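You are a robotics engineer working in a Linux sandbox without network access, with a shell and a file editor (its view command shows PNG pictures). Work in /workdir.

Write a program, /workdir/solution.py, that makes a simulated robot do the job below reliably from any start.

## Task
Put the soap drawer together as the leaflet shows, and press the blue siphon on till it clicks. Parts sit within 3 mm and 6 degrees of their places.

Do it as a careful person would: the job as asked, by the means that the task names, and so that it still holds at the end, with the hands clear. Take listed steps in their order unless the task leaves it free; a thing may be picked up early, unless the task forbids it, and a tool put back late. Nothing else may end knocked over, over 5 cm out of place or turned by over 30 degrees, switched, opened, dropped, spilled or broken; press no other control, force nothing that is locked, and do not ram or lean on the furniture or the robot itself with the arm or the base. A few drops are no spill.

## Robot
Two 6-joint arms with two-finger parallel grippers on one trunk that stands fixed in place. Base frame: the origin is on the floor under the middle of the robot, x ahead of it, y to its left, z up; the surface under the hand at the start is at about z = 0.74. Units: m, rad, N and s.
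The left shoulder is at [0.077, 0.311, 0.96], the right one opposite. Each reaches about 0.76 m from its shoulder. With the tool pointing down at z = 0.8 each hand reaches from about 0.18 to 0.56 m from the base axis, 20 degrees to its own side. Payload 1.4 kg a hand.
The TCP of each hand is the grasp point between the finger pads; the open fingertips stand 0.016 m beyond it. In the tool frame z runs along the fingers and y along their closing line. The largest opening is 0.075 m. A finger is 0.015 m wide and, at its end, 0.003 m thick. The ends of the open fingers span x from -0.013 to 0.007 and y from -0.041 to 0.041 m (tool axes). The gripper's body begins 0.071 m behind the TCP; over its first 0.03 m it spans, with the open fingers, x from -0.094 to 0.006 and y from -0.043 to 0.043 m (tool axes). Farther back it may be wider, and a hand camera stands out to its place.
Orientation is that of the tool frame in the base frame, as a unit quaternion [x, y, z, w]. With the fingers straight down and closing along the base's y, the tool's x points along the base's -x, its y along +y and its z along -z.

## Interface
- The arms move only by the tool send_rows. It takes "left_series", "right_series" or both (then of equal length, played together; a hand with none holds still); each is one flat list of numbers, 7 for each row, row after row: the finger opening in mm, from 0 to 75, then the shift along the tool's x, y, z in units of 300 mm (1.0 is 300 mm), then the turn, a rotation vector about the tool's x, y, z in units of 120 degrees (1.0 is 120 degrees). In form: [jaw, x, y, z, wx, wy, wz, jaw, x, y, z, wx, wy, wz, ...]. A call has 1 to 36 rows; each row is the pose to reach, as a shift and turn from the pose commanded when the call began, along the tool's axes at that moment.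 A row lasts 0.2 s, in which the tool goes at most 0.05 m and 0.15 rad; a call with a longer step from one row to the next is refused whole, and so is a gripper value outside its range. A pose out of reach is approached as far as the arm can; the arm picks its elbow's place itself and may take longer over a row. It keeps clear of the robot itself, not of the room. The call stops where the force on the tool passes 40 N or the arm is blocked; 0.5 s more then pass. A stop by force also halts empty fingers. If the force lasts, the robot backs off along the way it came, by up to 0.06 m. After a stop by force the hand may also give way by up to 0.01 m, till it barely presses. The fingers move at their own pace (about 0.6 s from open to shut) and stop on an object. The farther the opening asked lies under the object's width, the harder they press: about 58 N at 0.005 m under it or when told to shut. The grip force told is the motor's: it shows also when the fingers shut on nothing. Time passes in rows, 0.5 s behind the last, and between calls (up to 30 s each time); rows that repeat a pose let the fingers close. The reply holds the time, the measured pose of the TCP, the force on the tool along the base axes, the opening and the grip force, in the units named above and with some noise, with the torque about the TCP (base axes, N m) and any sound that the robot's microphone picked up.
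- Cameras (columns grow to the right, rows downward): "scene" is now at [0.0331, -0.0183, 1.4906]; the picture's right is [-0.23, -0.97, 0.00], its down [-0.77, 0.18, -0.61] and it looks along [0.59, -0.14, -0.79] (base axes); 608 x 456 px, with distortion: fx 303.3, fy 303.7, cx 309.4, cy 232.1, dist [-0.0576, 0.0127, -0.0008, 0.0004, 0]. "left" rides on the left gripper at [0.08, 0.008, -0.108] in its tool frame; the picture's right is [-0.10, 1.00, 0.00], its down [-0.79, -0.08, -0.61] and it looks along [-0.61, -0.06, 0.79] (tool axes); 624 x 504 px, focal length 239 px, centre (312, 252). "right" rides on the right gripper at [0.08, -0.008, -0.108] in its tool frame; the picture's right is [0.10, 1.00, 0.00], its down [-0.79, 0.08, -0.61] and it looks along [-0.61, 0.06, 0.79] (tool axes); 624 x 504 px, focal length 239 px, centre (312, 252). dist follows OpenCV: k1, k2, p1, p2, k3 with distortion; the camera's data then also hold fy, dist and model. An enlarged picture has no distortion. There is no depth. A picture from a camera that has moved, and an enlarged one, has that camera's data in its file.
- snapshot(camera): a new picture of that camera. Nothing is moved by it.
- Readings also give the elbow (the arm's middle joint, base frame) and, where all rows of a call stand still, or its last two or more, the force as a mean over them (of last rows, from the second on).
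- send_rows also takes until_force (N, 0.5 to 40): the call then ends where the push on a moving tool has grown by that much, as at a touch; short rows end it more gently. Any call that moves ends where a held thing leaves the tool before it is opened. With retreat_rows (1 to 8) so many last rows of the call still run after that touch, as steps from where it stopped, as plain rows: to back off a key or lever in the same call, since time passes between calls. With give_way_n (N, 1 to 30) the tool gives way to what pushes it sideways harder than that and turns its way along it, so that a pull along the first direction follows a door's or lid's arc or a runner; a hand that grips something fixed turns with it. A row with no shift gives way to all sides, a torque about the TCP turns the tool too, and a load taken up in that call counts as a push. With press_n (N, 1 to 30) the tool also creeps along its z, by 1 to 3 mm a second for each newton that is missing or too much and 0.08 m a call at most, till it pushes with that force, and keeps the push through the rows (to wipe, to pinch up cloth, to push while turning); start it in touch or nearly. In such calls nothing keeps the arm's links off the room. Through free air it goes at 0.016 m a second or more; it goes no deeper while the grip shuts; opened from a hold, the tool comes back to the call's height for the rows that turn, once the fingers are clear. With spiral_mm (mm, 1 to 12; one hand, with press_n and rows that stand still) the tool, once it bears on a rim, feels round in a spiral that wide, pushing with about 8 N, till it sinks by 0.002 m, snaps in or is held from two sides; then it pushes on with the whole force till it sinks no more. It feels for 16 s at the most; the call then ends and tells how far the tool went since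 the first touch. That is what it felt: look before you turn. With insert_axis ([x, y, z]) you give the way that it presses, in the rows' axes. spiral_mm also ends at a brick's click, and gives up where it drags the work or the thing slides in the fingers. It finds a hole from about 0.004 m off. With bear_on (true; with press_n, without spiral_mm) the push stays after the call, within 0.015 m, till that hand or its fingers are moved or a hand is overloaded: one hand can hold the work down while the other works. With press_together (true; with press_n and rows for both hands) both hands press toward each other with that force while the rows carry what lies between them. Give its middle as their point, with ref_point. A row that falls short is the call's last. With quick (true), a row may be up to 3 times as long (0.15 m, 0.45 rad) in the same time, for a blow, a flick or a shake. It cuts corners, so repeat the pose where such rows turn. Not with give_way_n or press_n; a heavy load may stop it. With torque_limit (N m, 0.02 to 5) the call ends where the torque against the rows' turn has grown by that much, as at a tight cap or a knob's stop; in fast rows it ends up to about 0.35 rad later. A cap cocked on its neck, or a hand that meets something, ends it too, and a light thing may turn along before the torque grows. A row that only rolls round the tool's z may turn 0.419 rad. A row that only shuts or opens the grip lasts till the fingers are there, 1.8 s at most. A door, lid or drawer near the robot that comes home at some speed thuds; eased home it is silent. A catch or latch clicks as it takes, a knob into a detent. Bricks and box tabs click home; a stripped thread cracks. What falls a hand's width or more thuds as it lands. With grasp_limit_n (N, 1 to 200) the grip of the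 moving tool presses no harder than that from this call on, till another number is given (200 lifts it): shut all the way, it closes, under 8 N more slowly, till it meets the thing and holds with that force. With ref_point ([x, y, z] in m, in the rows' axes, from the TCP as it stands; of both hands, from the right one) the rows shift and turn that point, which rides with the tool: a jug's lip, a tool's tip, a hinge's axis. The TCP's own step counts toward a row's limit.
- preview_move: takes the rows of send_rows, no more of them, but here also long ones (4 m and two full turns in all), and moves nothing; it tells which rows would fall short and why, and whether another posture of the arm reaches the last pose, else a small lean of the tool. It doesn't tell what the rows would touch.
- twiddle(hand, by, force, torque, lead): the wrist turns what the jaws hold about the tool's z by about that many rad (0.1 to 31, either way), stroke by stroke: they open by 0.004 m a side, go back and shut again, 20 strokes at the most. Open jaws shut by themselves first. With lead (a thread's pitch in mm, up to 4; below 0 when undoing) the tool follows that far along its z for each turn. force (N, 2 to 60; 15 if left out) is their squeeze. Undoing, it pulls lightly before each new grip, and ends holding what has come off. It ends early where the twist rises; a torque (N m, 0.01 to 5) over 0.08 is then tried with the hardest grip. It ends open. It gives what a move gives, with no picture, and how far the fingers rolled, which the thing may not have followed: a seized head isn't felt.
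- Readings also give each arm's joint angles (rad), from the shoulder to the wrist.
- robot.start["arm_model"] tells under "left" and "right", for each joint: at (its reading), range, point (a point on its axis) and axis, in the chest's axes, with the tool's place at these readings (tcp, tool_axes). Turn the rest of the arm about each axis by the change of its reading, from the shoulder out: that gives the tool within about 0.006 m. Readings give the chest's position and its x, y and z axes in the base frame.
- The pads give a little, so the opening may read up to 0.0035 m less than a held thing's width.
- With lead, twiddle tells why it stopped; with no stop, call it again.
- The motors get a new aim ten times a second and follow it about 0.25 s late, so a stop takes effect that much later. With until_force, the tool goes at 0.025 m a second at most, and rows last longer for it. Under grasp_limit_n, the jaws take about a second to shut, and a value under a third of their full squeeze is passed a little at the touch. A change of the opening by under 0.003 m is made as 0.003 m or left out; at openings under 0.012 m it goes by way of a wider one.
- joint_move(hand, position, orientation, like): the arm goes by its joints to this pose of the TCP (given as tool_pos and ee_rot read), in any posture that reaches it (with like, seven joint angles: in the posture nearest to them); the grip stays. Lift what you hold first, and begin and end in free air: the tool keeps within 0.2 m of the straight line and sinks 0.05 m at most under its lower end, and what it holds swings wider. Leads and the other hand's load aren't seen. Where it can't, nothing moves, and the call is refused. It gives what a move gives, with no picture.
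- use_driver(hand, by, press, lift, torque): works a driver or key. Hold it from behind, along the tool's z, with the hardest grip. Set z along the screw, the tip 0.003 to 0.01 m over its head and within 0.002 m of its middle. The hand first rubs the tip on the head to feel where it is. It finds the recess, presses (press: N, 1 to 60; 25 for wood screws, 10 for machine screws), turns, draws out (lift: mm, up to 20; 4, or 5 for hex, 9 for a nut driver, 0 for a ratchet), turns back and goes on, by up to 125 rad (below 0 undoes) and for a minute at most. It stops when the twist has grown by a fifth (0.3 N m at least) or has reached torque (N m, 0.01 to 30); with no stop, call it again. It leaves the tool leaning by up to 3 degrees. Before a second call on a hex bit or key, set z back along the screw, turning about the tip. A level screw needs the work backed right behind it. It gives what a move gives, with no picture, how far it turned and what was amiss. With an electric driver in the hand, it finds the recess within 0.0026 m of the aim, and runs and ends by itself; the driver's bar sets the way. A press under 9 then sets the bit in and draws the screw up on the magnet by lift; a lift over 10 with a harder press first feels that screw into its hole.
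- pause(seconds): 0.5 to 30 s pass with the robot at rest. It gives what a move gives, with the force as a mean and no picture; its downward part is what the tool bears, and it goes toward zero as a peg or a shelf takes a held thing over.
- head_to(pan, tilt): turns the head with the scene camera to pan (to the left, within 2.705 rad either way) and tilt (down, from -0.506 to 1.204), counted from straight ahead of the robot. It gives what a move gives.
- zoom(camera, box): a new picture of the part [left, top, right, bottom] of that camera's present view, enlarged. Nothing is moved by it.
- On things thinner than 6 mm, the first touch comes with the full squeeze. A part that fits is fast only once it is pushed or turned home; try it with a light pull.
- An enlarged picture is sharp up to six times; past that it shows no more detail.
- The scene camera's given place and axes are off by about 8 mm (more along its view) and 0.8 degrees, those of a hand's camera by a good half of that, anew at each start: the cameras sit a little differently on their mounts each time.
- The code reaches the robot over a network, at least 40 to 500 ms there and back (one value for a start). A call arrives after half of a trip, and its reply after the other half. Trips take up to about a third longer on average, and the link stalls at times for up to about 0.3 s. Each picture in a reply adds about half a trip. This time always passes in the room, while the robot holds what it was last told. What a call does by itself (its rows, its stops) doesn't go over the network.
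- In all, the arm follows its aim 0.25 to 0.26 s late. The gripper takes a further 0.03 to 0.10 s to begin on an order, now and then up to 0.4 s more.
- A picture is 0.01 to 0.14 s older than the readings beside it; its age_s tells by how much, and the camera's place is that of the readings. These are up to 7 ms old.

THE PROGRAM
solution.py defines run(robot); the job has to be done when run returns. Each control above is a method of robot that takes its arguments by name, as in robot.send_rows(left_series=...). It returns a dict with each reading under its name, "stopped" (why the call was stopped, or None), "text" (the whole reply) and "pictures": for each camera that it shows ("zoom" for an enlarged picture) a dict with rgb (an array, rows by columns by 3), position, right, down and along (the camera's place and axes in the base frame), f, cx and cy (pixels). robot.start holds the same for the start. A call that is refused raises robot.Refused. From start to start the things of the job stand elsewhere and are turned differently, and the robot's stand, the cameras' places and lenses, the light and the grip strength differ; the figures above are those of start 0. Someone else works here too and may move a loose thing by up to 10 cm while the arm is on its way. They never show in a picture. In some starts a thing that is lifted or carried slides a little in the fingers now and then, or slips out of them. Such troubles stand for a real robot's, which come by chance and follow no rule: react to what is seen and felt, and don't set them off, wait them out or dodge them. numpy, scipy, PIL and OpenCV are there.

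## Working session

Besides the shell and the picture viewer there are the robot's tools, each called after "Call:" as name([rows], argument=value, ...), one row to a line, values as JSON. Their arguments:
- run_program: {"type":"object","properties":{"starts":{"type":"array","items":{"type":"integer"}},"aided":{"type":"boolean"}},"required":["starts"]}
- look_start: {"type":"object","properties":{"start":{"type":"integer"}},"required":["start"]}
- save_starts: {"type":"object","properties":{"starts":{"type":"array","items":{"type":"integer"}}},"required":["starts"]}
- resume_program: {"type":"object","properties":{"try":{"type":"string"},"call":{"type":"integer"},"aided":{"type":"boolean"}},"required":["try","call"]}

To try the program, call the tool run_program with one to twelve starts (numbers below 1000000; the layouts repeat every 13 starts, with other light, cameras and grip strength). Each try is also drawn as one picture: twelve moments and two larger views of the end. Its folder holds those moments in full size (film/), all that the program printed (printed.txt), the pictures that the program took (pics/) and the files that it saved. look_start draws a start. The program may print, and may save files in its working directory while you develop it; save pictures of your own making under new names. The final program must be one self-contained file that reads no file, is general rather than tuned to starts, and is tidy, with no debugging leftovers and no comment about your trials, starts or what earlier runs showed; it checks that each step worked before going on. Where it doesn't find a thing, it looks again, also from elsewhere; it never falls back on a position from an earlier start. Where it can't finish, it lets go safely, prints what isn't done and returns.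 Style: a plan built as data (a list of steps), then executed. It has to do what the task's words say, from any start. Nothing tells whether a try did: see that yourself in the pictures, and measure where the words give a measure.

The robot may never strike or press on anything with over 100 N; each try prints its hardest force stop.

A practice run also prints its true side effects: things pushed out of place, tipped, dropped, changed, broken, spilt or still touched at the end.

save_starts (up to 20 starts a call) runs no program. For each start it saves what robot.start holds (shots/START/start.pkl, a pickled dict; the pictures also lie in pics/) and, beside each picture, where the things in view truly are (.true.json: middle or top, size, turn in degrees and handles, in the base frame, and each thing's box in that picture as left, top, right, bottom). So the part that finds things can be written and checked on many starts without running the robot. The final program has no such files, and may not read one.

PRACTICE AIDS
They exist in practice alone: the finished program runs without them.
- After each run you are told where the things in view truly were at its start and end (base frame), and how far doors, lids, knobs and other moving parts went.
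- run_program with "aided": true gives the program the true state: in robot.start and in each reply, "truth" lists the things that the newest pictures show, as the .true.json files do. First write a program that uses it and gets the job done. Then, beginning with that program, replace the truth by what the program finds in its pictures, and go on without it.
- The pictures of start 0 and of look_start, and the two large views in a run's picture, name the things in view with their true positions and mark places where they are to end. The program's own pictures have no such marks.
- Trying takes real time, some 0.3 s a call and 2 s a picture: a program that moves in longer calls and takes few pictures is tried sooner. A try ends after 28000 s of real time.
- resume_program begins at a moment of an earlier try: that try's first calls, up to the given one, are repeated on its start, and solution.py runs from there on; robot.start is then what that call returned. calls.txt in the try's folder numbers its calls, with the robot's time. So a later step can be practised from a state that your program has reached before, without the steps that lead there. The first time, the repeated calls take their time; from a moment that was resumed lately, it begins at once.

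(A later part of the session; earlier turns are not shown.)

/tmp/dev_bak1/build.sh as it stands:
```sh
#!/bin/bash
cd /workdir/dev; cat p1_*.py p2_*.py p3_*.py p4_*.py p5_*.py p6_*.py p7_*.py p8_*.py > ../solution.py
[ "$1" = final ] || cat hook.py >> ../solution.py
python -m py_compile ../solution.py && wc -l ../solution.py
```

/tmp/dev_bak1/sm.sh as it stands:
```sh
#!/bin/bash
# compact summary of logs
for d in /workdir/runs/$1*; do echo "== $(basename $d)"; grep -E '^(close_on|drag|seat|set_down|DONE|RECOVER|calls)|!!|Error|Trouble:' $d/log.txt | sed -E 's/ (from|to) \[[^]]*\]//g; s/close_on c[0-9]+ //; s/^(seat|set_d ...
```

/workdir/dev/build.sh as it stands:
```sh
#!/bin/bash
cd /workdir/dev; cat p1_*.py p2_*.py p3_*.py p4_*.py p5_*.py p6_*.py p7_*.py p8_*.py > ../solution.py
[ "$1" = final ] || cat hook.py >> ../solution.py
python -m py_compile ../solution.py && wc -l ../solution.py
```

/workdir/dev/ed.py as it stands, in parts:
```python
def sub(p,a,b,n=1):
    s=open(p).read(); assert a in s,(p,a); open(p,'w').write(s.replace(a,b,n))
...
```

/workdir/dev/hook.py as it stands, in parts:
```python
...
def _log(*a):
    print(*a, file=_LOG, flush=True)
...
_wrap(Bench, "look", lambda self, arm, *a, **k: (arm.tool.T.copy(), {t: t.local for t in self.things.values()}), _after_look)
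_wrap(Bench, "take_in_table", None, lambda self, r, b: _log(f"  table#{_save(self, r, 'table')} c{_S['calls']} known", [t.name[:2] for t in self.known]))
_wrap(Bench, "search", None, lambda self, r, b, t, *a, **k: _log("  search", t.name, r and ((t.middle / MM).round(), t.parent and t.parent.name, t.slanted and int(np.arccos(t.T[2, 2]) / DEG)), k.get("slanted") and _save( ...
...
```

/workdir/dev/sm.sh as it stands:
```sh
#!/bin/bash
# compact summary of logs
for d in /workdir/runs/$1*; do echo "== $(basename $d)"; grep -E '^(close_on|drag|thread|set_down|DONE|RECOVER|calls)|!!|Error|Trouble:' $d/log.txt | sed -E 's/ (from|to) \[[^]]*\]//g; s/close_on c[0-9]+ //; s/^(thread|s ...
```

```bash
cd /workdir/dev; cat p7*.py rv.py ed.py
```

```text
# ---------------------------------------------------------------- finding ways

RISE = 0.06
HOP_COST, DRAG_COST, STUCK_COST = 2.5, 3.0, 7.0

# seat: the part's pose in its base. gates: heights above it at which the part has to thread in.
Step = namedtuple("Step", "part base seat gates most_lean click")

# One pick and place. goal: the thing's pose at its end. step: the seat that this is, if it isn't on the table.
Hop = namedtuple("Hop", "arm thing grip goal step")


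def hand_costs(arm, tools, most_lean=65):
    """How awkward tool poses are to come down to and to leave; infinite where that cannot be done."""
    lean = np.arccos(np.clip(-tools[..., 2, 2], -1, 1)) / (most_lean * DEG)
    cost = np.where(lean < 1.001, 1.5 * lean ** 2, np.inf)
    able = np.isfinite(cost)
    cost[able] += (arm.strain(tools[able]) + arm.strain(lifted(tools[able], RISE))) / 2
    return cost


def turned_grip(grip, T):
    return grip._replace(take=T @ grip.take, hold=T @ grip.hold)


class Router:
    """The cheapest chain of picks and places, by either arm, that takes one thing somewhere.

    cost[place, arm, turn, grip] is that of the hand at a place: 0 is where the thing is, the others
    are free spots on the table, and the last may be its seat.
    """

    def __init__(self, bench, thing, step=None, spots=True):
        self.bench, self.thing, self.grips = bench, thing, list(thing.grips)
        holder = bench.holder(thing)
        if holder:
            self.grips.append(Grip(inv(thing.local), inv(thing.local), holder.opening + 1, holder.opening + 15, 0))
        self.holds = thing.alike[:, None] @ np.array([grip.hold for grip in self.grips])
        free, extra = self.free_spots() if spots else ([], [])
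        seats = (self.free_slots() if spots else []) + ([step] if step else [])
        self.steps = [None] * (1 + len(free)) + seats
        self.places = np.array([thing.T] + free + [bench.things[seat.base].T @ seat.seat for seat in seats])
        self.cost = self.costs(self.places)
        self.cost[1:1 + len(free)] += np.reshape(extra, (-1, 1, 1, 1))
        if step:
            self.cost[-1] = 2 * self.costs(self.places[-1:], step.most_lean)[0]
        self.spots = slice(1, len(self.places) - bool(step))
        self.checked = np.zeros(self.cost.shape, bool)
        takes = thing.T @ thing.alike[:, None] @ np.array([grip.take for grip in self.grips])
        self.cost[0] = [hand_costs(arm, takes) + [grip.cost for grip in self.grips] for arm in bench.arms]
        if holder:
            self.cost[0], self.checked[0] = np.inf, True
            self.cost[0, bench.arms.index(holder), 0, -1] = 0
        self.cost += bench.whims(self.cost.shape)

    def free_slots(self):
        """A plate can also be stood in its slot in the block, on any of its edges."""
        if self.thing.name not in ("gauge", "divider") or not self.bench.things["block"].known:
            return []
        slots = []
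        for angle in np.arange(4) * np.pi / 2:
            T = spin(x=angle) @ shift(*-self.thing.shape.middle)
            T = self.thing.berths[0][1] @ lifted(T, -place(T, self.thing.shape.corners)[:, 2].min())
            slots.append(Step(self.thing.name, "block", T, (0.018,), 65, False))
        return slots

    def free_spots(self):
        """Poses at which the thing could be set down on the table, and what each costs."""
        points = np.vstack([place(body.T, body.shape.dots) for body in self.bench.obstacles(self.thing)])
        points = points[points[:, 2] < TABLE + 0.1, :2]
        spots, costs = [], []
        for x, y in itertools.product(np.arange(0.28, 0.56, 0.045), np.arange(-0.36, 0.4, 0.045)):
            room = norm(points - [x, y], axis=1).min() - self.thing.shape.radius
            if room > 0.02 and footprint_room(np.array([[x, y, 0]]), self.bench.tray.T)[0] > 0:
                far = norm(self.thing.middle[:2] - [x, y]) + norm(self.bench.tray.middle[:2] - [x, y])
                for rest in self.thing.rests:
                    round_ = len(self.thing.alike) > 2 and rest[2, 2] > 0.9
                    centred = shift(*-place(rest, self.thing.shape.middle)[:2]) @ rest
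                    for yaw in np.arange(0, 1 if round_ else 360, 30) * DEG:
                        spots.append(shift(x, y) @ spin(z=yaw) @ centred)
                        costs.append(1.5 * far + 8 * max(0, 0.07 - room))
        return spots, costs

    def costs(self, places, most_lean=65):
        tools = places[:, None, None] @ self.holds
        hull = hand_shape(34).corners
        hull = hull[ConvexHull(hull).vertices].astype(np.float32)
        least = (tools[..., ::2, :3].astype(np.float32).reshape(-1, 3) @ hull.T).min(1).reshape(tools.shape[:3] + (2,))
        above = (least + tools[..., ::2, 3] > [self.bench.mount.shape.high[0] + 0.02, TABLE - 0.001]).all(-1)
        cost = np.full((2,) + above.shape, np.inf)
        for k, arm in enumerate(self.bench.arms):
            cost[k][above] = hand_costs(arm, tools[above], most_lean)
        return cost.swapaxes(0, 1)

    def grip(self, turn_index, grip_index):
        return turned_grip(self.grips[grip_index], self.thing.alike[turn_index])

    def fits(self, at, grip, obstacles, taking=False):
        """Whether the open hand can come down to a grip without touching anything."""
        tool, hand = at @ (grip.take if taking else grip.hold), hand_shape(round(grip.opening))
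        itself, swung = Frame("", self.thing.shape, at), tool @ inv(grip.hold)
        if not np.allclose(swung, at) and not self.bench.is_clear(self.thing.shape, lifted(swung, 0.01), obstacles, 0.008):
            return False
        return all(self.bench.is_clear(hand, lifted(tool, height), obstacles + [itself]) for height in (0, 0.02, RISE))

    def confirm(self, spot, arm_index, grip_index):
        """Checks the cheapest turn of a grip at a place for collisions. Returns whether it stands."""
        index = spot, arm_index, self.cost[spot, arm_index, :, grip_index].argmin(), grip_index
        if not self.checked[index]:
            self.checked[index] = True
            grip, obstacles = self.grip(*index[2:]), self.bench.obstacles(self.thing)
            if not self.fits(self.places[spot], grip, obstacles, spot == 0):
                self.cost[spot, :, index[2], grip_index] = np.inf
                return False
        return True

    def holding(self):
        """The cost of coming to hold the thing, for each arm and grip, and the regrips that it takes."""
        least = self.cost.min(2).reshape(len(self.cost), -1)
        held, trail = least[0], []
        at_spots = least[self.spots]
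        penalty = np.tile([grip.cost for grip in self.grips], 2)
        for _ in range(2 if len(at_spots) else 0):
            before = (held + at_spots).argmin(1)
            again = (held + at_spots).min(1)[:, None] + HOP_COST + at_spots + penalty
            via = again.argmin(0)
            trail.append((again.min(0) < held, via + 1, before[via]))
            held = np.minimum(held, again.min(0))
        return held, trail, least

    def route(self, goals):
        """The cost and the hops to the best of some places; infinite and none if there is no way."""
        goals = np.arange(len(self.places))[goals]
        while len(goals):
            held, trail, least = self.holding()
            total = held + least[goals]
            row, key = np.unravel_index(total.argmin(), total.shape)
            if np.isinf(total.min()):
                break
            legs, end = [], goals[row]
            for regripped, via, before in reversed(trail):
                if regripped[key]:
                    legs.insert(0, (via[key], end, key))
                    end, key = via[key], before[key]
            legs.insert(0, (0, end, key))
            legs = [(start, end, *divmod(key, len(self.grips))) for start, end, key in legs]
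            if all([self.confirm(spot, a, g) for start, end, a, g in legs for spot in (start, end)]):
                return total.min(), [self.hop(*leg) for leg in legs]
        return np.inf, []

    def hop(self, start, end, a, g):
        first, last = (self.cost[spot, a, :, g].argmin() for spot in (start, end))
        goal = self.places[end] @ self.thing.alike[last] @ inv(self.thing.alike[first])
        return Hop(self.bench.arms[a], self.thing, self.grip(first, g), goal, self.steps[end])

    def seat_costs(self, step, trays, seated):
        """For each tray pose, about what it would cost to seat the thing; seated: (thing, seat) by then."""
        while not all([self.confirm(0, a, g) for a, g in np.argwhere(np.isfinite(self.cost[0].min(1)))]):
            pass
        cost = 2 * self.costs(trays @ step.seat, step.most_lean)
        tray = self.bench.tray
        around = [tray] + [Frame("", thing.shape, tray.T @ seat) for thing, seat in seated]
        for turn_index, g in np.argwhere(np.isfinite(cost.min((0, 1)))):
            if not self.fits(tray.T @ step.seat, self.grip(turn_index, g), around):
                cost[:, :, turn_index, g] = np.inf
        return (self.holding()[0] + cost.min(2).reshape(len(trays), -1)).min(1)


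def plan_tray(bench, steps, done, must_move):
    """Where the tray had best stand for these steps: None if here, else (hop, way, things that lie in the way)."""
    tray = bench.tray
    trays = np.array([tray.T] + [shift(x, y, TABLE) @ spin(z=yaw * DEG) for x in np.arange(0.3, 0.56, 0.035)
                                 for y in np.arange(-0.12, 0.22, 0.04) for yaw in range(0, 360, 15)])
    trays = trays[np.r_[True, place(trays[1:], box((-0.145, 0.12), (-0.07, 0.07), [0]))[..., 0].min(1) > 0.24]]
    cost, seated = np.zeros(len(trays)), [(bench.things[step.part], step.seat) for step in done]
    for step in steps:
        thing = bench.things[step.part]
        if thing.known:
            seating = Router(bench, thing).seat_costs(step, trays, seated)
            cost += seating if step is steps[0] else np.minimum(seating, min(seating.min(), 20) + STUCK_COST)
        seated.append((thing, step.seat))
    mover = Router(bench, tray, spots=False)
    holding = mover.cost[0, :, 0] + mover.costs(trays)[:, :, 0]
    ways = np.array([gap(tray.T, T) for T in trays])
    cost[1:] += (DRAG_COST + holding.min((1, 2)) / 2 + 8 * norm(ways[:, :3], axis=1) + abs(ways[:, 5]))[1:]

    around = [(body, place(body.T, body.shape.dots)) for body in bench.obstacles(tray)]
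    around = [(body, points[points[:, 2] < TABLE + 0.09][::3]) for body, points in around]
    least, best = np.inf if must_move else cost[0], None
    for k in 1 + np.argsort(cost[1:]):
        if cost[k] >= least:
            break
        for corner in (trays[k], nudged(tray.T, ways[k] * [1, 1, 1, 0, 0, 0])):
            way = np.array([tray.T] + between(tray.T, corner, 0.015, 0.08) + between(corner, trays[k], 0.015, 0.08))
            in_way = []
            for body, points in around:
                passing, staying = footprint_room(points, way)
                if passing.min() < min(0.015, passing[0] - 0.001) or staying[-1] < 0.025:
                    in_way.append(body)
            if any(body.name not in ("cover", "siphon", "front") for body in in_way):
                continue
            total = cost[k] + sum(1.0 if body.name == "siphon" else HOP_COST + 1 for body in in_way)
            obstacles = [body for body in bench.obstacles(tray) if body not in in_way]
            for a, g in zip(*np.unravel_index(np.argsort(holding[k], None), holding[k].shape)):
                if total >= least or np.isinf(holding[k, a, g]):
                    break
                arm, grip = bench.arms[a], tray.grips[g]
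                if (np.isfinite(arm.strain(way @ grip.hold)).all() and mover.fits(tray.T, grip, bench.riders(tray))
                        and all(bench.is_clear(hand_shape(round(grip.opening)), T @ grip.hold, obstacles) for T in way)):
                    least, best = total, (Hop(arm, tray, grip, trays[k], None), way, in_way)
    return best


def plan_clearing(bench, thing, way, step):
    """Hops that take a thing off the tray's way, if possible to where it is handy for its own step."""
    router = Router(bench, thing)
    outline = thing.shape.corners[ConvexHull(thing.shape.corners).vertices][::2]
    aside = [k for k in range(1, len(router.places)) if footprint_room(place(router.places[k], outline), way)[1].min() > 0.04]
    seat = router.costs((way[-1] @ step.seat)[None], step.most_lean).min(2)
    onward = (router.cost.min(2) + seat).min((1, 2))
    router.cost[1:] += np.minimum(onward, 2 * HOP_COST)[1:, None, None, None]
    return router.route(aside)[1]
# viewer for rec.pkl:  rv.py RUN n[:k] n ... [-s scale] [-c cols] [-raw]
from tools import *
g=load(*sorted(p.split('/')[-1] for p in glob.glob('/workdir/dev/p[1-8]_*.py'))); globals().update(g)
class R0: start=pickle.load(open('/workdir/shots/0/start.pkl','rb'))
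def records(run):
    d=sorted(glob.glob(f'/workdir/runs/{run}*'))[0] if not run.startswith('/') else run
    return {r['n']:r for r in pickle.load(open(d+'/rec.pkl','rb'))}
def restore(r):
    B=Bench(R0); F={f.name:f for f in list(B.things.values())+[a.tool for a in B.arms]+[a.camera for a in B.arms]}
    for n,(p,l) in r['state'].items(): F[n].parent=F.get(p); F[n].local=l
    for a,o in zip(B.arms,r['opening']): a.tool.shape=hand_shape(round(o))
    V=[View(dict(rgb=cv2.imdecode(v['jpg'],1)[...,::-1].copy(),f=v['f'],cx=v['centre'][0]+.5,cy=v['centre'][1]+.5),F[v['cam']]) for v in r['views']]
    return B,V
if __name__=='__main__':
    a=sys.argv[1:]; opt={'-s':.8,'-c':3,'-g':.8}
    for k in list(opt):
        if k in a: i=a.index(k); opt[k]=float(a[i+1]); del a[i:i+2]
    raw='-raw' in a; a=[x for x in a if x!='-raw']; ims=[]
    for x in a:
        if '_' in x: R=records(x); continue
        n,_,k=x.partition(':'); B,V=restore(R[int(n)])
        for v in (V if not k else [V[int(k)]]):
            tips=[Frame('t',hand_shape(o,True),np.eye(4),arm.tool) for arm,o in zip(B.arms,R[int(n)]['opening'])]
            sel=[b for b in B.known if v.inside(v.pixels(place(b.T,b.shape.dots))).any()]
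            im=overlay(g,v,[] if raw else sel,B.bodies,gamma=opt['-g'])
            if not raw:
              for t in tips:
                for u in v.pixels(place(t.T,t.shape.dots)): cv2.circle(im,tuple(int(c) for c in np.clip(u,-9e3,9e3)),1,(255,255,0),-1)
            cv2.putText(im,x,(5,20),0,.7,(255,255,0),2); ims.append(im)
    mont(ims,'/tmp/a.png',int(opt['-c']),opt['-s'])
def sub(p,a,b,n=1):
    s=open(p).read(); assert a in s,(p,a); open(p,'w').write(s.replace(a,b,n))
def between(p,a,b,new):
    s=open(p).read(); i=s.index(a); j=s.index(b,i) if b else len(s); open(p,'w').write(s[:i]+new+s[j:])
```

Call:
run_program(starts=[3,2,0,1])

```text
start 3: the program ran to its end; ended at 15 s after 14 calls; force stops 0; side effects: none; picture: runs/022_start3/film.png
truly, at the start (base frame, m): soap drawer tray middle [0.388, -0.025, 0.767], turned 2.0 degrees; liquid gauge middle [0.558, -0.199, 0.785], turned -56.0 degrees; drawer divider middle [0.591, -0.249, 0.785], turned -56.0 degrees; softener cover middle [0.477, 0.161, 0.752], turned -1.0 degrees; drawer front middle [0.53, 0.313, 0.779], turned 64.0 degrees; siphon middle [0.494, -0.344, 0.749], turned -136.0 degrees
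truly, at the end (base frame, m): soap drawer tray middle [0.388, -0.025, 0.767], turned 2.0 degrees; liquid gauge middle [0.558, -0.199, 0.785], turned -56.0 degrees; drawer divider middle [0.591, -0.249, 0.785], turned -56.0 degrees; softener cover middle [0.477, 0.161, 0.752], turned -1.0 degrees; drawer front middle [0.53, 0.313, 0.779], turned 64.0 degrees; siphon middle [0.494, -0.344, 0.749], turned -136.0 degrees; slotted block middle [0.574, -0.223, 0.753], turned -56.0 degrees
EXC TypeError('<lambda>() takes 3 positional arguments but 4 were given')

start 2: the program ran to its end; ended at 18 s after 14 calls; force stops 0; side effects: none; picture: runs/022_start2/film.png
truly, at the start (base frame, m): soap drawer tray middle [0.471, -0.019, 0.767], turned -168.0 degrees; drawer divider middle [0.481, -0.303, 0.785], turned -108.0 degrees; softener cover middle [0.508, 0.193, 0.752], turned 99.0 degrees; drawer front middle [0.638, 0.162, 0.779], turned -133.0 degrees; siphon middle [0.635, -0.165, 0.749], turned 35.0 degrees; slotted block middle [0.49, -0.273, 0.753], turned -108.0 degrees
truly, at the end (base frame, m): soap drawer tray middle [0.471, -0.019, 0.767], turned -168.0 degrees; liquid gauge middle [0.499, -0.246, 0.785], turned -108.0 degrees; drawer divider middle [0.481, -0.303, 0.785], turned -108.0 degrees; softener cover middle [0.508, 0.193, 0.752], turned 99.0 degrees; drawer front middle [0.638, 0.162, 0.779], turned -133.0 degrees; siphon middle [0.635, -0.165, 0.749], turned 35.0 degrees; slotted block middle [0.49, -0.273, 0.753], turned -108.0 degrees
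EXC TypeError('<lambda>() takes 3 positional arguments but 4 were given')

start 0: the program ran to its end; ended at 13 s after 14 calls; force stops 0; side effects: none; picture: runs/022_start0/film.png
truly, at the start (base frame, m): soap drawer tray middle [0.547, 0.024, 0.767], turned 6.0 degrees; liquid gauge middle [0.497, -0.138, 0.785], turned -105.0 degrees; drawer divider middle [0.482, -0.197, 0.785], turned -105.0 degrees; softener cover middle [0.56, 0.213, 0.752], turned -48.0 degrees; drawer front middle [0.448, 0.189, 0.779], turned 1.0 degrees; siphon middle [0.371, -0.315, 0.749], turned 98.0 degrees; slotted block middle [0.49, -0.166, 0.753], turned -105.0 degrees
truly, at the end (base frame, m): soap drawer tray middle [0.547, 0.024, 0.767], turned 6.0 degrees; liquid gauge middle [0.497, -0.138, 0.785], turned -105.0 degrees; drawer divider middle [0.482, -0.197, 0.785], turned -105.0 degrees; softener cover middle [0.56, 0.213, 0.752], turned -48.0 degrees; drawer front middle [0.448, 0.189, 0.779], turned 1.0 degrees; siphon middle [0.371, -0.315, 0.749], turned 98.0 degrees; slotted block middle [0.49, -0.166, 0.753], turned -105.0 degrees
EXC TypeError('<lambda>() takes 3 positional arguments but 4 were given')

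start 1: the program ran to its end; ended at 14 s after 14 calls; force stops 0; side effects: none; picture: runs/022_start1/film.png
truly, at the start (base frame, m): soap drawer tray middle [0.482, -0.038, 0.767], turned 158.0 degrees; liquid gauge middle [0.535, -0.213, 0.785], turned -113.0 degrees; drawer divider middle [0.511, -0.269, 0.785], turned -113.0 degrees; softener cover middle [0.488, 0.288, 0.752], turned 137.0 degrees; drawer front middle [0.725, 0.198, 0.779], turned 4.0 degrees; siphon middle [0.631, 0.125, 0.749], turned 93.0 degrees; slotted block middle [0.524, -0.24, 0.753], turned -113.0 degrees
truly, at the end (base frame, m): soap drawer tray middle [0.482, -0.038, 0.767], turned 158.0 degrees; liquid gauge middle [0.535, -0.213, 0.785], turned -113.0 degrees; drawer divider middle [0.511, -0.269, 0.785], turned -113.0 degrees; softener cover middle [0.488, 0.288, 0.752], turned 137.0 degrees; drawer front middle [0.725, 0.198, 0.779], turned 4.0 degrees; siphon middle [0.631, 0.125, 0.749], turned 93.0 degrees; slotted block middle [0.524, -0.24, 0.753], turned -113.0 degrees
EXC TypeError('<lambda>() takes 3 positional arguments but 4 were given')
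```

```bash
cd /workdir/dev; python - <<'E'
from ed import *
sub('hook.py','lambda self, r, b: _log(f"  table#','lambda self, r, b, *a: _log(f"  table#')
E
./build.sh
```

```text
1840 ../solution.py
```

Call:
run_program(starts=[3,2,0,1])

```text
start 3: the program ran to its end; ended at 947 s after 577 calls; force stops 0; side effects: none; picture: runs/023_start3/film.png
truly, at the start (base frame, m): soap drawer tray middle [0.388, -0.025, 0.767], turned 2.0 degrees; liquid gauge middle [0.558, -0.199, 0.785], turned -56.0 degrees; drawer divider middle [0.591, -0.249, 0.785], turned -56.0 degrees; softener cover middle [0.477, 0.161, 0.752], turned -1.0 degrees; drawer front middle [0.53, 0.313, 0.779], turned 64.0 degrees; siphon middle [0.494, -0.344, 0.749], turned -136.0 degrees
truly, at the end (base frame, m): soap drawer tray middle [0.404, -0.034, 0.767], turned 2.0 degrees; liquid gauge middle [0.457, -0.003, 0.781], turned 1.0 degrees; drawer divider middle [0.409, -0.063, 0.781], turned 2.0 degrees; softener cover middle [0.348, -0.064, 0.798], turned 2.0 degrees; drawer front middle [0.527, 0.262, 0.751], turned 68.0 degrees; siphon middle [0.369, -0.064, 0.781], turned -133.0 degrees
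front: it slipped out of the left hand
the front would not go in
not done: the front is not in its place

start 2: the program ran to its end; ended at 302 s after 197 calls; force stops 0; side effects: none; picture: runs/023_start2/film.png
truly, at the start (base frame, m): soap drawer tray middle [0.471, -0.019, 0.767], turned -168.0 degrees; drawer divider middle [0.481, -0.303, 0.785], turned -108.0 degrees; softener cover middle [0.508, 0.193, 0.752], turned 99.0 degrees; drawer front middle [0.638, 0.162, 0.779], turned -133.0 degrees; siphon middle [0.635, -0.165, 0.749], turned 35.0 degrees; slotted block middle [0.49, -0.273, 0.753], turned -108.0 degrees
truly, at the end (base frame, m): soap drawer tray middle [0.408, 0.0, 0.767], turned -166.0 degrees; liquid gauge middle [0.363, -0.042, 0.781], turned 14.0 degrees; drawer divider middle [0.398, 0.028, 0.781], turned 14.0 degrees; softener cover middle [0.508, 0.193, 0.752], turned 99.0 degrees; drawer front middle [0.638, 0.162, 0.779], turned -133.0 degrees; siphon middle [0.635, -0.165, 0.749], turned 35.0 degrees; slotted block middle [0.49, -0.273, 0.753], turned -108.0 degrees; soap drawer leaflet middle [0.893, -0.121, 0.873], turned -97.0 degrees
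gauge: the fingers shut to 6.4 mm on the tray
gauge: the fingers shut to 6.0 mm on the tray
siphon: the siphon is not where it was
EXC Refused('85.2 is not a number from 0 to 75')

start 0: the program ran to its end; ended at 448 s after 387 calls; force stops 0; side effects: none; picture: runs/023_start0/film.png
truly, at the start (base frame, m): soap drawer tray middle [0.547, 0.024, 0.767], turned 6.0 degrees; liquid gauge middle [0.497, -0.138, 0.785], turned -105.0 degrees; drawer divider middle [0.482, -0.197, 0.785], turned -105.0 degrees; softener cover middle [0.56, 0.213, 0.752], turned -48.0 degrees; drawer front middle [0.448, 0.189, 0.779], turned 1.0 degrees; siphon middle [0.371, -0.315, 0.749], turned 98.0 degrees; slotted block middle [0.49, -0.166, 0.753], turned -105.0 degrees
truly, at the end (base frame, m): soap drawer tray middle [0.401, 0.003, 0.767], turned 0.0 degrees; liquid gauge middle [0.455, 0.033, 0.781], turned 0.0 degrees; drawer divider middle [0.405, -0.026, 0.781], turned 0.0 degrees; softener cover middle [0.344, -0.026, 0.798], turned 0.0 degrees; drawer front middle [0.273, 0.003, 0.78], turned 0.0 degrees; siphon middle [0.365, -0.026, 0.781], turned 65.0 degrees; slotted block middle [0.49, -0.167, 0.753], turned -105.0 degrees
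gauge: it slipped out of the right hand
siphon: it slipped out of the right hand
siphon: the siphon is not where it was

start 1: the program ran to its end; ended at 224 s after 185 calls; force stops 0; side effects: none; picture: runs/023_start1/film.png
truly, at the start (base frame, m): soap drawer tray middle [0.482, -0.038, 0.767], turned 158.0 degrees; liquid gauge middle [0.535, -0.213, 0.785], turned -113.0 degrees; drawer divider middle [0.511, -0.269, 0.785], turned -113.0 degrees; softener cover middle [0.488, 0.288, 0.752], turned 137.0 degrees; drawer front middle [0.725, 0.198, 0.779], turned 4.0 degrees; siphon middle [0.631, 0.125, 0.749], turned 93.0 degrees; slotted block middle [0.524, -0.24, 0.753], turned -113.0 degrees
truly, at the end (base frame, m): soap drawer tray middle [0.369, 0.0, 0.767], turned 180.0 degrees; liquid gauge middle [0.315, -0.029, 0.781], turned 0.0 degrees; drawer divider middle [0.365, 0.03, 0.781], turned 0.0 degrees; softener cover middle [0.488, 0.288, 0.752], turned 137.0 degrees; drawer front middle [0.725, 0.198, 0.779], turned 4.0 degrees; siphon middle [0.553, 0.112, 0.749], turned -10.0 degrees; soap drawer leaflet middle [0.921, 0.027, 0.873], turned -84.0 degrees; slotted block middle [0.523, -0.241, 0.753], turned -113.0 degrees
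divider: the divider is not where it was
divider: the divider is not where it was
siphon: the siphon is not where it was
EXC Refused('85.1 is not a number from 0 to 75')
```

```bash
cd /workdir/dev; ./sm.sh 023; cat /workdir/runs/023_start0/log.txt | tail -45 | cut -c1-200
```

```text
== 023_start0
drag c21 t8 tray/left:0>0 w3;t8 tray/left:0>0 w3;t46 gauge/right:20>19 w3 tray;thread@56; !! 70 t79 (right hand): the held thing left the tool;RECOVER it slipped out of the right hand;DONE gauge [0.7 0.9];t102 divider/right:10>9 w3 tray;thread@111;DONE divider [0.2 0.4];t154 siphon/right:34>55 w18;set_down@157; !! 158 t177 (right hand): the held thing left the tool;RECOVER it slipped out of the right hand;t194 siphon/right:44>45 w18;RECOVER the siphon is not where it was;t216 siphon/right:27>61 w18;set_down@207;t255 siphon/right:0>0 w18 tray;thread@238; !! 256 t301 heard: snap;DONE siphon [0.2 0.2];t309 cover/left:10>9 w6 tray;thread@288;DONE cover [1. 0.3];t363 front/left:0>0 w14 tray;thread@336;DONE front [0.8 0.4];calls 387 real 693 cpu 107;
== 023_start1
drag c22 t12 tray/right:0>0 w3;t12 tray/right:0>0 w3;t50 gauge/right:10>9 w3 tray;thread@59;DONE gauge [0.5 0.3];t104 divider/right:10>9 w3 tray;RECOVER the divider is not where it was;t129 divider/right:10>9 w3 tray;RECOVER the divider is not where it was;t150 divider/right:20>19 w3 tray;thread@145;DONE divider [0.4 0.4];t204 siphon/left:44>45 w18 SWIVEL;RECOVER the siphon is not where it was;<run_path>.Trouble: the siphon is not where it was;calls 184 real 353 cpu 47;
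== 023_start2
drag c32 t30 tray/left:0>0 w3;t30 tray/left:0>0 w3;RECOVER the fingers shut to 6.4 mm on the tray;drag c51 t65 tray/left:0>0 w3;t65 tray/left:0>0 w3;RECOVER the fingers shut to 6.0 mm on the tray;drag c72 t104 tray/right:0>0 w3;t104 tray/right:0>0 w3;t142 gauge/right:1>0 w3 tray;thread@107;DONE gauge [0.6 0.4];t206 divider/right:10>9 w3 tray;thread@155;DONE divider [0.5 0.2];t276 siphon/right:45>45 w18 SWIVEL;RECOVER the siphon is not where it was;<run_path>.Trouble: the siphon is not where it was;calls 196 real 424 cpu 61;
== 023_start3
t13 gauge/right:20>20 w3 tray;thread@37;DONE gauge [0.4 0.6];t88 divider/right:20>19 w3 tray;thread@89;DONE divider [0.5 0.3];t155 siphon/right:45>45 w18;set_down@134;t207 siphon/right:0>0 w18 tray;thread@165; !! 185 t263 heard: snap;DONE siphon [0.2 0.1];t274 cover/left:0>0 w6 tray;thread@217;DONE cover [1.1 0.4];t348 front/left:9>9 w14 tray;thread@271; !! 272 t379 (left hand): the held thing left the tool;RECOVER it slipped out of the left hand;drag c293 t405 tray/right:0>0 w3;t405 tray/right:0>0 w3;drag c315 t446 tray/right:0>0 w3;t446 tray/right:0>0 w3;drag c337 t488 tray/right:0>0 w3;t488 tray/right:0>0 w3;drag c359 t529 tray/right:0>0 w3;t529 tray/right:0>0 w3;drag c381 t569 tray/right:0>0 w3;t569 tray/right:0>0 w3;drag c403 t609 tray/right:0>0 w3;t609 tray/right:0>0 w3;drag c425 t649 tray/right:0>0 w3;t649 tray/right:0>0 w3;drag c447 t689 tray/right:0>0 w3;t689 tray/right:0>0 w3;drag c469 t731 tray/right:0>0 w3;t731 tray/right:0>0 w3;drag c493 t776 tray/right:0>0 w3;t776 tray/right:0>0 w3;drag c517 t820 tray/right:0>0 w3;t820 tray/right:0>0 w3;drag c539 t862 tray/right:0>0 w3;t862 tray/right:0>0 w3;drag c561 t903 tray/right:0>0 w3;t903 tray/right:0>0 w3;calls 577 real 1186 cpu 246;
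  look#72 c295 l tool[-0.6 -0.2 0.2 0.0 -0.0 -0.1] tr0.84/533 bl0.63/116 co0.88/547 slid[-0.1 -0.0 0.1 -0.0 -0.1 0.1] seat[0.0 -0.1 34.7 0.0 -0.2 0.0]
   send c296 l n5 jaw5.1 read-cmd[-0.2 0.4 0.6 -0.0 -0.2 0.2] F[-0.6  0.5  0.2]
  look#73 c298 l tool[0.1 0.0 0.2 -0.0 0.0 -0.0] tr0.83/543 bl0.50/56 co0.83/544 slid[-0.1 -0.1 -0.0 0.0 -0.2 0.1] seat[0.1 0.5 20.9 -0.0 -0.4 0.0]
  look#74 c301 l tool[-0.2 -0.0 -0.1 -0.0 -0.1 -0.1] tr0.83/560 bl0.40/34 di0.52/103 co0.77/542 slid[-0.1 0.1 0.3 -0.1 0.0 -0.0] seat[0.4 0.8 12.9 0.0 -0.2 0.1]
   send c302 l n5 jaw5.1 read-cmd[0.6 0.3 0.5 -0.1 -0.2 0.0] F[-0.1  0.4  3.7]
  look#75 c304 l tool[0.1 -0.0 0.4 0.0 -0.0 0.0] tr0.85/591 di0.52/104 co0.75/248 si0.48/72 slid[-0.2 0.0 0.2 -0.2 -0.1 -0.1] seat[0.9 0.5 0.8 0.1 -0.3 0.2]
push_home c304 t352 
   send c305 l n3 jaw5.1 read-cmd[-0.1 0.3 3.7 -0.0 -0.3 0.1] F[0.6 0.2 9. ]
  look#76 c307 l tool[0.4 0.0 0.8 -0.1 0.0 0.1] tr0.85/587 di0.55/104 co0.75/259 si0.49/76 slid[-0.1 0.1 0.1 -0.3 0.2 -0.0] seat[1.0 0.5 0.6 0.2 -0.1 0.2]
   send c308 l n2 jaw20.1 read-cmd[0.3 -0.1 5.0 -0.3 -0.4 0.2] F[-0.1  0.8 -0.5]
  look#77 c311 l tool[0.2 0.3 -2.0 0.2 0.1 0.1] tr0.87/640 ga0.85/117 di0.46/152 co0.78/317 si0.60/176
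  table#78 c319 known ['tr', 'bl', 'ga', 'di', 'co', 'fr', 'si']
DONE cover [1.  0.3]
STEP front
  table#79 c323 known ['tr', 'bl', 'ga', 'di', 'co', 'fr', 'si']
  look#80 c326 r tool[-1.7 -0.7 1.0 -0.2 -0.0 -0.2] tr0.80/640 bl0.76/199 di0.41/98 co0.85/162
close_on c326 t363 front/left lean 0>0 w14 tray from [443. 188. 740.] to [269.   1. 740.]
  look#81 c329 l tool[-1.2 0.1 2.3 0.4 -0.7 0.2] tr0.74/237 ga0.40/17 di0.41/17 fr0.67/422
  look#82 c331 l tool[-0.1 -0.3 0.4 0.0 -0.1 -0.1] fr0.86/202
  look#83 c333 l tool[0.1 -0.0 0.0 0.1 -0.0 0.0] fr0.86/208
   send c334 l n2 jaw13.0 read-cmd[-0.0 -0.3 0.1 0.1 -0.1 -0.1] F[ 0.7 -0.1  1.1]
  look#84 c336 l tool[0.0 0.4 -0.4 0.1 0.0 -0.0] fr0.85/152 slid[-0.4 -0.0 -0.0 0.1 -0.2 -0.3]
thread c336 t386 
  look#85 c340 l tool[-0.3 2.2 -1.9 0.4 -0.1 -0.7] tr0.87/618 bl0.72/272 di0.46/59 co0.85/375 fr0.85/342 si0.67/193 slid[1.0 -0.4 -0.6 0.3 0.6 0.2] seat[-1.9 3.6 71.7 0.7 0.7 -0.9]
  look#86 c343 l tool[0.2 0.4 0.1 0.0 -0.2 0.0] tr0.87/344 bl0.71/159 di0.47/64 co0.83/268 fr0.73/303 si0.75/161 slid[0.4 -0.0 -0.4 0.1 0.2 0.0] seat[1.2 2.2 55.4 0.6 -0.4 0.2]
  look#87 c346 l tool[0.1 0.2 0.1 -0.0 0.1 -0.1] tr0.88/337 bl0.68/156 di0.44/52 co0.85/318 fr0.71/298 si0.76/164 slid[0.4 0.1 -0.7 0.0 0.1 0.0] seat[0.2 0.5 54.7 0.1 -0.2 0.1]
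   send c347 l n5 jaw13.0 read-cmd[-1.0 1.8 10.5 0.4 -0.4 -0.1] F[-1.6 -2.7 23.2]
  look#88 c349 l tool[0.2 -0.6 2.4 -0.2 -0.3 -0.0] tr0.88/356 bl0.71/181 di0.48/82 co0.88/318 fr0.77/272 si0.72/162 slid[-0.2 -0.1 0.4 0.0 0.1 -0.0] seat[0.1 0.4 53.6 0.2 -0.7 -0.1]
  look#89 c352 l tool[-0.4 1.4 -2.3 0.3 0.5 -0.0] tr0.88/368 bl0.70/146 di0.39/47 co0.86/317 fr0.74/302 si0.75/165 slid[0.1 0.0 -0.3 -0.0 -0.1 -0.0] seat[-0.5 1.9 52.6 0.1 0.1 0.1]
  look#90 c355 l tool[-0.3 -0.1 0.2 -0.1 -0.1 0.0] tr0.88/336 bl0.69/160 di0.44/58 co0.86/289 fr0.77/300 si0.75/165 slid[0.1 0.2 -0.2 -0.1 0.0 -0.0] seat[0.9 -0.0 54.9 -0.1 -0.2 0.1]
   send c356 l n5 jaw13.0 read-cmd[-0.8 1.7 10.3 0.3 -0.4 -0.1] F[-2.  -3.  23.8]
  look#91 c358 l tool[0.2 -0.7 2.8 -0.3 -0.4 -0.1] tr0.88/355 bl0.71/181 co0.86/286 fr0.83/274 si0.70/164 slid[0.3 0.1 -0.1 -0.0 0.3 -0.0] seat[0.9 0.2 54.4 0.3 -0.8 -0.1]
  look#92 c361 l tool[-0.5 1.8 -2.9 0.3 0.5 -0.0] tr0.89/371 bl0.72/141 di0.37/40 co0.86/315 fr0.75/299 si0.75/168 slid[-0.2 -0.1 0.2 -0.0 -0.1 0.0] seat[-1.1 1.7 50.7 0.1 0.5 0.1]
  look#93 c364 l tool[0.4 -0.1 -0.2 -0.0 0.0 0.1] tr0.87/362 bl0.69/151 di0.41/54 co0.85/305 fr0.77/290 si0.74/170 slid[-0.1 0.0 0.6 -0.1 -1.0 -0.1] seat[-0.1 -0.3 53.4 -1.0 -0.0 0.2]
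  look#94 c367 l tool[-0.0 -0.1 0.0 0.1 0.1 -0.1] tr0.88/364 bl0.70/144 di0.46/49 co0.87/302 fr0.80/279 si0.75/162 slid[-0.1 0.0 0.5 -0.0 -0.8 -0.1] seat[-0.2 -0.9 53.7 -1.0 -0.0 -0.2]
   send c368 l n5 jaw13.0 read-cmd[-0.2 0.3 0.1 -0.1 0.4 -0.2] F[-0.2 -0.3  0.9]
  look#95 c370 l tool[0.1 0.1 -0.2 -0.0 0.0 -0.0] tr0.87/347 bl0.72/165 di0.35/71 co0.88/305 fr0.75/287 si0.77/170 slid[-0.2 -0.0 0.1 0.0 -0.2 -0.0] seat[-0.5 0.1 40.8 -0.4 0.4 -0.1]
push_home c370 t423 
   send c371 l n9 jaw13.0 read-cmd[-0.6 -0.0 3.4 -0.2 0.4 -0.1] F[-1.3  2.9  9.1]
  look#96 c373 l tool[0.3 0.2 1.2 -0.0 -0.0 0.1] tr0.86/345 bl0.72/110 di0.40/124 co0.87/224 fr0.58/275 si0.78/182 slid[-0.2 -0.2 0.3 0.1 -0.4 -0.0] seat[-0.7 0.3 0.2 -0.6 0.5 -0.1]
   send c374 l n2 jaw28.1 read-cmd[-0.8 -0.0 4.6 -0.3 0.5 -0.1] F[0.  0.5 0.4]
  look#97 c377 l tool[0.3 -0.1 -1.7 -0.0 0.0 0.1] tr0.88/535 bl0.68/122 di0.48/211 co0.88/318 fr0.62/379 si0.70/172
  table#98 c385 known ['tr', 'bl', 'ga', 'di', 'co', 'fr', 'si']
DONE front [0.8 0.4]
calls 387 real 693 cpu 107
```

View /workdir/runs/023_start0/film.png

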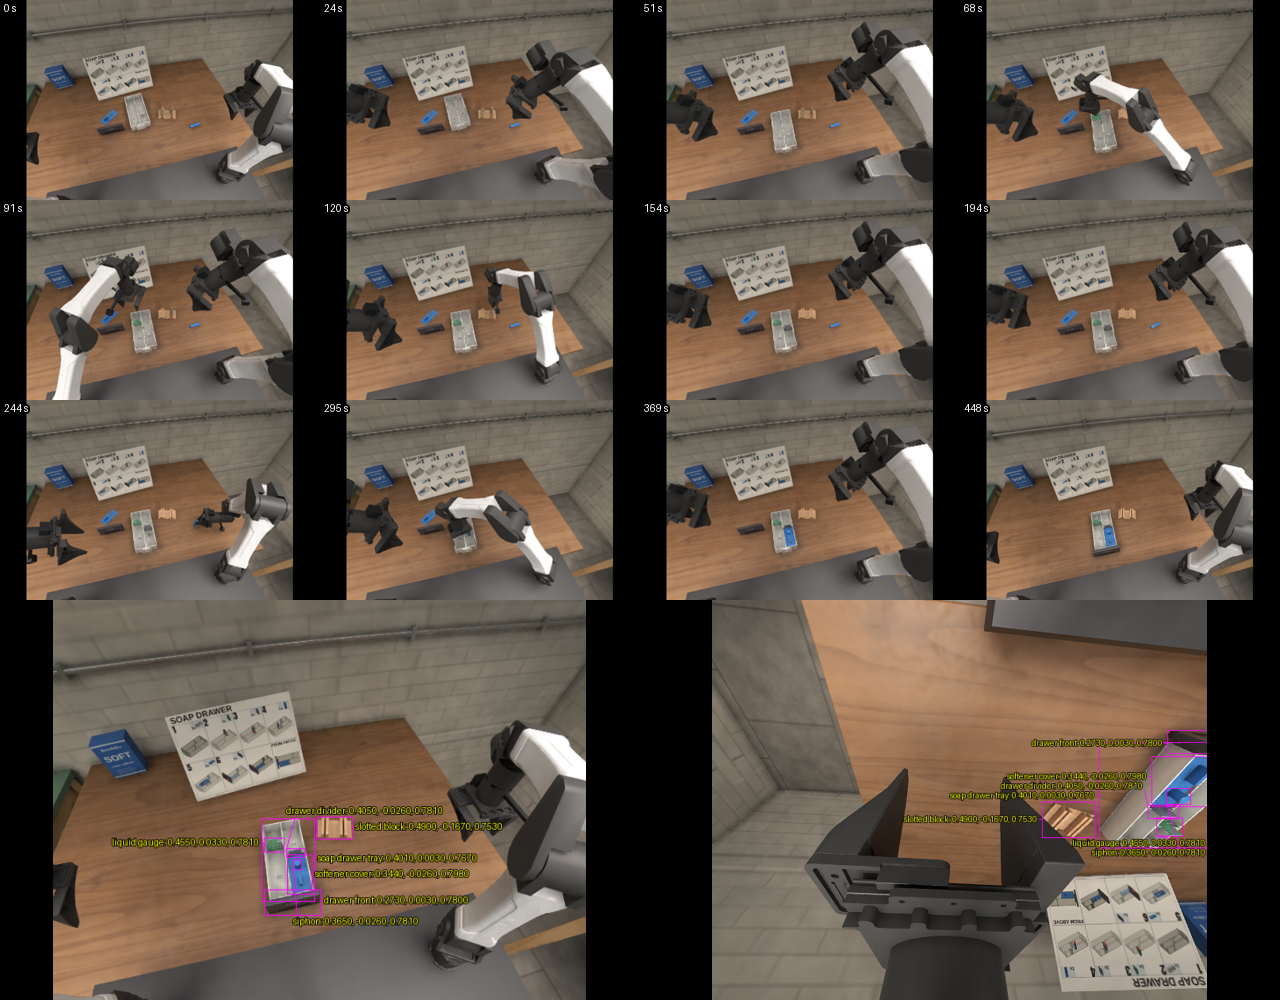

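```bash
cd /workdir/dev; grep -n -B7 -A3 "RECOVER" /workdir/runs/023_start1/log.txt | grep -v '^--' | cut -c1-170 | head -60; echo; grep -n -B5 "RECOVER" /workdir/runs/023_start2/log.txt | cut -c1-170; echo; grep -n -B3 -A22 "RECOVER" /workdir/runs/023_start3/log.txt | cut -c1-170
```

```text
46-DONE gauge [0.5 0.3]
47-STEP divider
48-  table#20 c92 known ['tr', 'bl', 'ga', 'di', 'co', 'fr', 'si']
49-  look#21 c95 l tool[-1.3 0.5 -0.1 0.1 0.1 0.2] tr0.78/640
50-close_on c95 t104 divider/right lean 10>9 w3 tray from [ 513. -269.  748.] to [370.  28. 743.]
51-  look#22 c98 r tool[-1.8 0.3 -1.5 0.2 -0.1 0.1] bl0.79/563 di0.59/231
52-  look#23 c100 r tool[-0.1 0.1 0.8 -0.1 -0.3 0.0] bl0.21/320 di0.18/203 LOST block,divider
53:RECOVER the divider is not where it was
54-   send c101 r n2 jaw33.7 read-cmd[0.2 0.5 0.6 -0.1 0.0 -0.0] F[0.5 0.  0.2]
55-  table#24 c110 known ['tr', 'bl', 'ga', 'di', 'co', 'fr', 'si']
56-  look#25 c113 l tool[-0.7 0.7 -0.5 0.0 0.0 0.2] tr0.78/640
57-close_on c113 t129 divider/right lean 10>9 w3 tray from [ 512. -269.  748.] to [370.  28. 743.]
58-  look#26 c116 r tool[-0.6 0.2 -0.3 0.2 -0.3 0.1] bl0.79/568 di0.61/236
59-  look#27 c118 r tool[-0.0 0.4 0.2 -0.0 0.0 0.0] bl0.86/320 di0.16/189 LOST divider
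60:RECOVER the divider is not where it was
61-   send c119 r n2 jaw32.9 read-cmd[-0.1 0.4 0.0 -0.1 -0.0 -0.2] F[-2.1  0.2  0.1]
62-  table#28 c128 known ['tr', 'bl', 'ga', 'di', 'co', 'fr', 'si']
63-  look#29 c131 l tool[-0.9 -0.4 0.1 -0.0 0.1 0.1] tr0.78/640 di0.49/13
83-  table#42 c174 known ['tr', 'bl', 'ga', 'di', 'co', 'fr', 'si']
84-DONE divider [0.4 0.4]
85-STEP siphon
86-  table#43 c178 known ['tr', 'bl', 'ga', 'di', 'co', 'fr', 'si']
87-  look#44 c181 r tool[-0.4 1.1 1.6 -0.1 -0.3 0.1] tr0.81/640 ga0.73/120 di0.48/87 co0.88/112
88-close_on c181 t204 siphon/left lean 44>45 w18 SWIVEL from [639.  86. 749.] to [415. 180. 740.]
89-  look#45 c184 l tool[-13.7 4.0 -11.8 0.1 0.4 0.2] fr0.97/104 si0.00/394 LOST siphon
90:RECOVER the siphon is not where it was
91-Traceback (most recent call last):
92-  File "solution.py", line 1559, in carry_out
93-    self.advance(step)

20-close_on c33 t30 tray/left lean 0>0 w3 from [468. -23. 740.] to [405.   0. 740.]
21-  look#4 c36 l tool[5.7 -1.3 3.5 0.3 -0.3 0.2] tr0.90/640 bl0.60/253 co0.93/182
22-  look#5 c38 l tool[-0.3 -0.4 -0.1 0.0 0.0 -0.2] tr0.89/320
23-  look#6 c40 l tool[0.0 0.0 0.3 0.0 -0.0 -0.0] tr0.88/266
24-   send c41 l n2 jaw6.4 read-cmd[-0.3 0.4 -1.4 -0.2 0.2 -0.4] F[ 1.9 -0.3  0.4]
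25:RECOVER the fingers shut to 6.4 mm on the tray
--
30-close_on c54 t65 tray/left lean 0>0 w3 from [468. -21. 740.] to [405.   0. 740.]
31-  look#9 c57 l tool[1.3 -0.5 -0.8 0.3 -0.1 0.1] tr0.88/640 bl0.59/244 co0.93/186
32-  look#10 c59 l tool[-0.2 -0.3 -0.1 -0.0 0.0 -0.1] tr0.88/320 bl0.46/46
33-  look#11 c61 l tool[0.0 0.1 0.3 -0.0 -0.1 0.0] tr0.86/266
34-   send c62 l n2 jaw6.0 read-cmd[-0.8 0.3 -1.9 -0.2 -0.0 0.1] F[-0.1 -2.1 -0.9]
35:RECOVER the fingers shut to 6.0 mm on the tray
--
92-  table#44 c188 known ['tr', 'bl', 'ga', 'di', 'co', 'fr', 'si']
93-  look#45 c191 l tool[0.4 1.8 -0.8 0.1 0.2 -0.4] tr0.77/640 bl0.71/353 di0.41/100
94-close_on c191 t276 siphon/right lean 45>45 w18 SWIVEL from [ 610. -185.  749.] to [ 308. -196.  749.]
95-  look#46 c194 r tool[-0.2 -2.3 0.9 -0.5 0.7 -0.1] tr0.79/214 si0.84/389
96-  look#47 c196 r tool[0.1 0.1 -0.1 -0.0 0.1 0.0] si0.13/320 LOST siphon
97:RECOVER the siphon is not where it was

136-  look#74 c271 l tool[0.0 0.0 0.0 0.0 0.0 0.0] fr0.85/188 slid[-0.4 -0.3 0.2 0.3 0.0 -0.2]
137-thread c271 t377 
138-   !! 272 t379 stopped in row 3 (left hand): the held thing left the tool
139:RECOVER it slipped out of the left hand
140-   send c273 l n2 jaw9.9 read-cmd[0.0 -0.2 0.0 0.0 -0.0 -0.1] F[ 0.4 -0.2  0.7]
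141-  table#75 c283 known ['tr', 'bl', 'ga', 'di', 'co', 'si']
142-  search front (array([532., 258., 750.]), None, 89) 76
143-  table#77 c293 known ['tr', 'bl', 'ga', 'di', 'co', 'fr', 'si']
144-drag c293 t405 tray/right lean 0>0 w3 from [395. -26. 740.] to [405. -40. 740.]
145-  look#78 c296 l tool[-0.2 0.5 0.3 0.1 -0.2 0.4] tr0.76/632 bl0.61/164 di0.48/74 co0.78/161
146-close_on c296 t405 tray/right lean 0>0 w3 from [395. -26. 740.] to [405. -40. 740.]
147-  look#79 c299 r tool[1.0 -1.0 0.2 0.3 -0.1 0.2] tr0.87/549 bl0.74/196 ga0.78/138 di0.50/138 co0.81/441 fr0.84/221 si0.44/152
148-  look#80 c301 r tool[-0.1 0.3 0.3 -0.0 0.0 0.1] tr0.88/249 co0.86/235 si0.50/106
149-  look#81 c303 r tool[0.0 -0.0 0.4 -0.0 0.1 0.0] tr0.77/194 ga0.80/103 di0.46/114 co0.85/208 si0.52/135
150-   send c304 r n2 jaw2.6 read-cmd[-0.6 -0.5 -1.5 0.0 0.1 -0.2] F[-1.7 -0.5  0.6]
151-   send c305 r n6 jaw2.6 read-cmd[-0.6 0.9 0.2 0.1 -0.0 -0.1] F[-2.8 -0.5 -0.8]
152-   send c306 r n2 jaw16.6 read-cmd[0.4 0.7 0.4 0.1 -0.0 -0.1] F[-0.1  0.3  0.8]
153-  table#82 c315 known ['tr', 'bl', 'ga', 'di', 'co', 'fr', 'si']
154-drag c315 t446 tray/right lean 0>0 w3 from [405. -39. 740.] to [405. -40. 740.]
155-  look#83 c318 l tool[0.0 0.1 -0.0 0.1 -0.1 0.4] tr0.75/620 bl0.62/189 di0.44/74 co0.80/154
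156-close_on c318 t446 tray/right lean 0>0 w3 from [405. -39. 740.] to [405. -40. 740.]
157-  look#84 c321 r tool[1.3 -0.5 0.3 0.3 -0.1 0.2] tr0.86/592 bl0.77/190 ga0.75/142 di0.50/138 co0.80/450 fr0.83/211 si0.44/149
158-  look#85 c323 r tool[-0.2 0.1 0.1 -0.1 0.0 0.1] tr0.88/253 co0.86/234 si0.48/108
159-  look#86 c325 r tool[0.0 0.1 0.4 -0.1 0.0 0.0] tr0.75/196 ga0.78/101 di0.45/117 co0.87/194 si0.52/139
160-   send c326 r n2 jaw2.6 read-cmd[0.0 -0.4 -0.5 -0.0 -0.2 0.0] F[1.2 1.3 0.8]
161-   send c327 r n5 jaw2.6 read-cmd[-0.5 -0.1 -0.3 0.2 0.1 -0.2] F[-0.4  1.4  1.6]
```

```bash
cd /workdir/dev; python rv.py 023_start1 23 27 45 023_start2 6 46:1 47 023_start3 76 -c 3 -s 0.78
```

```text
(no output)
```

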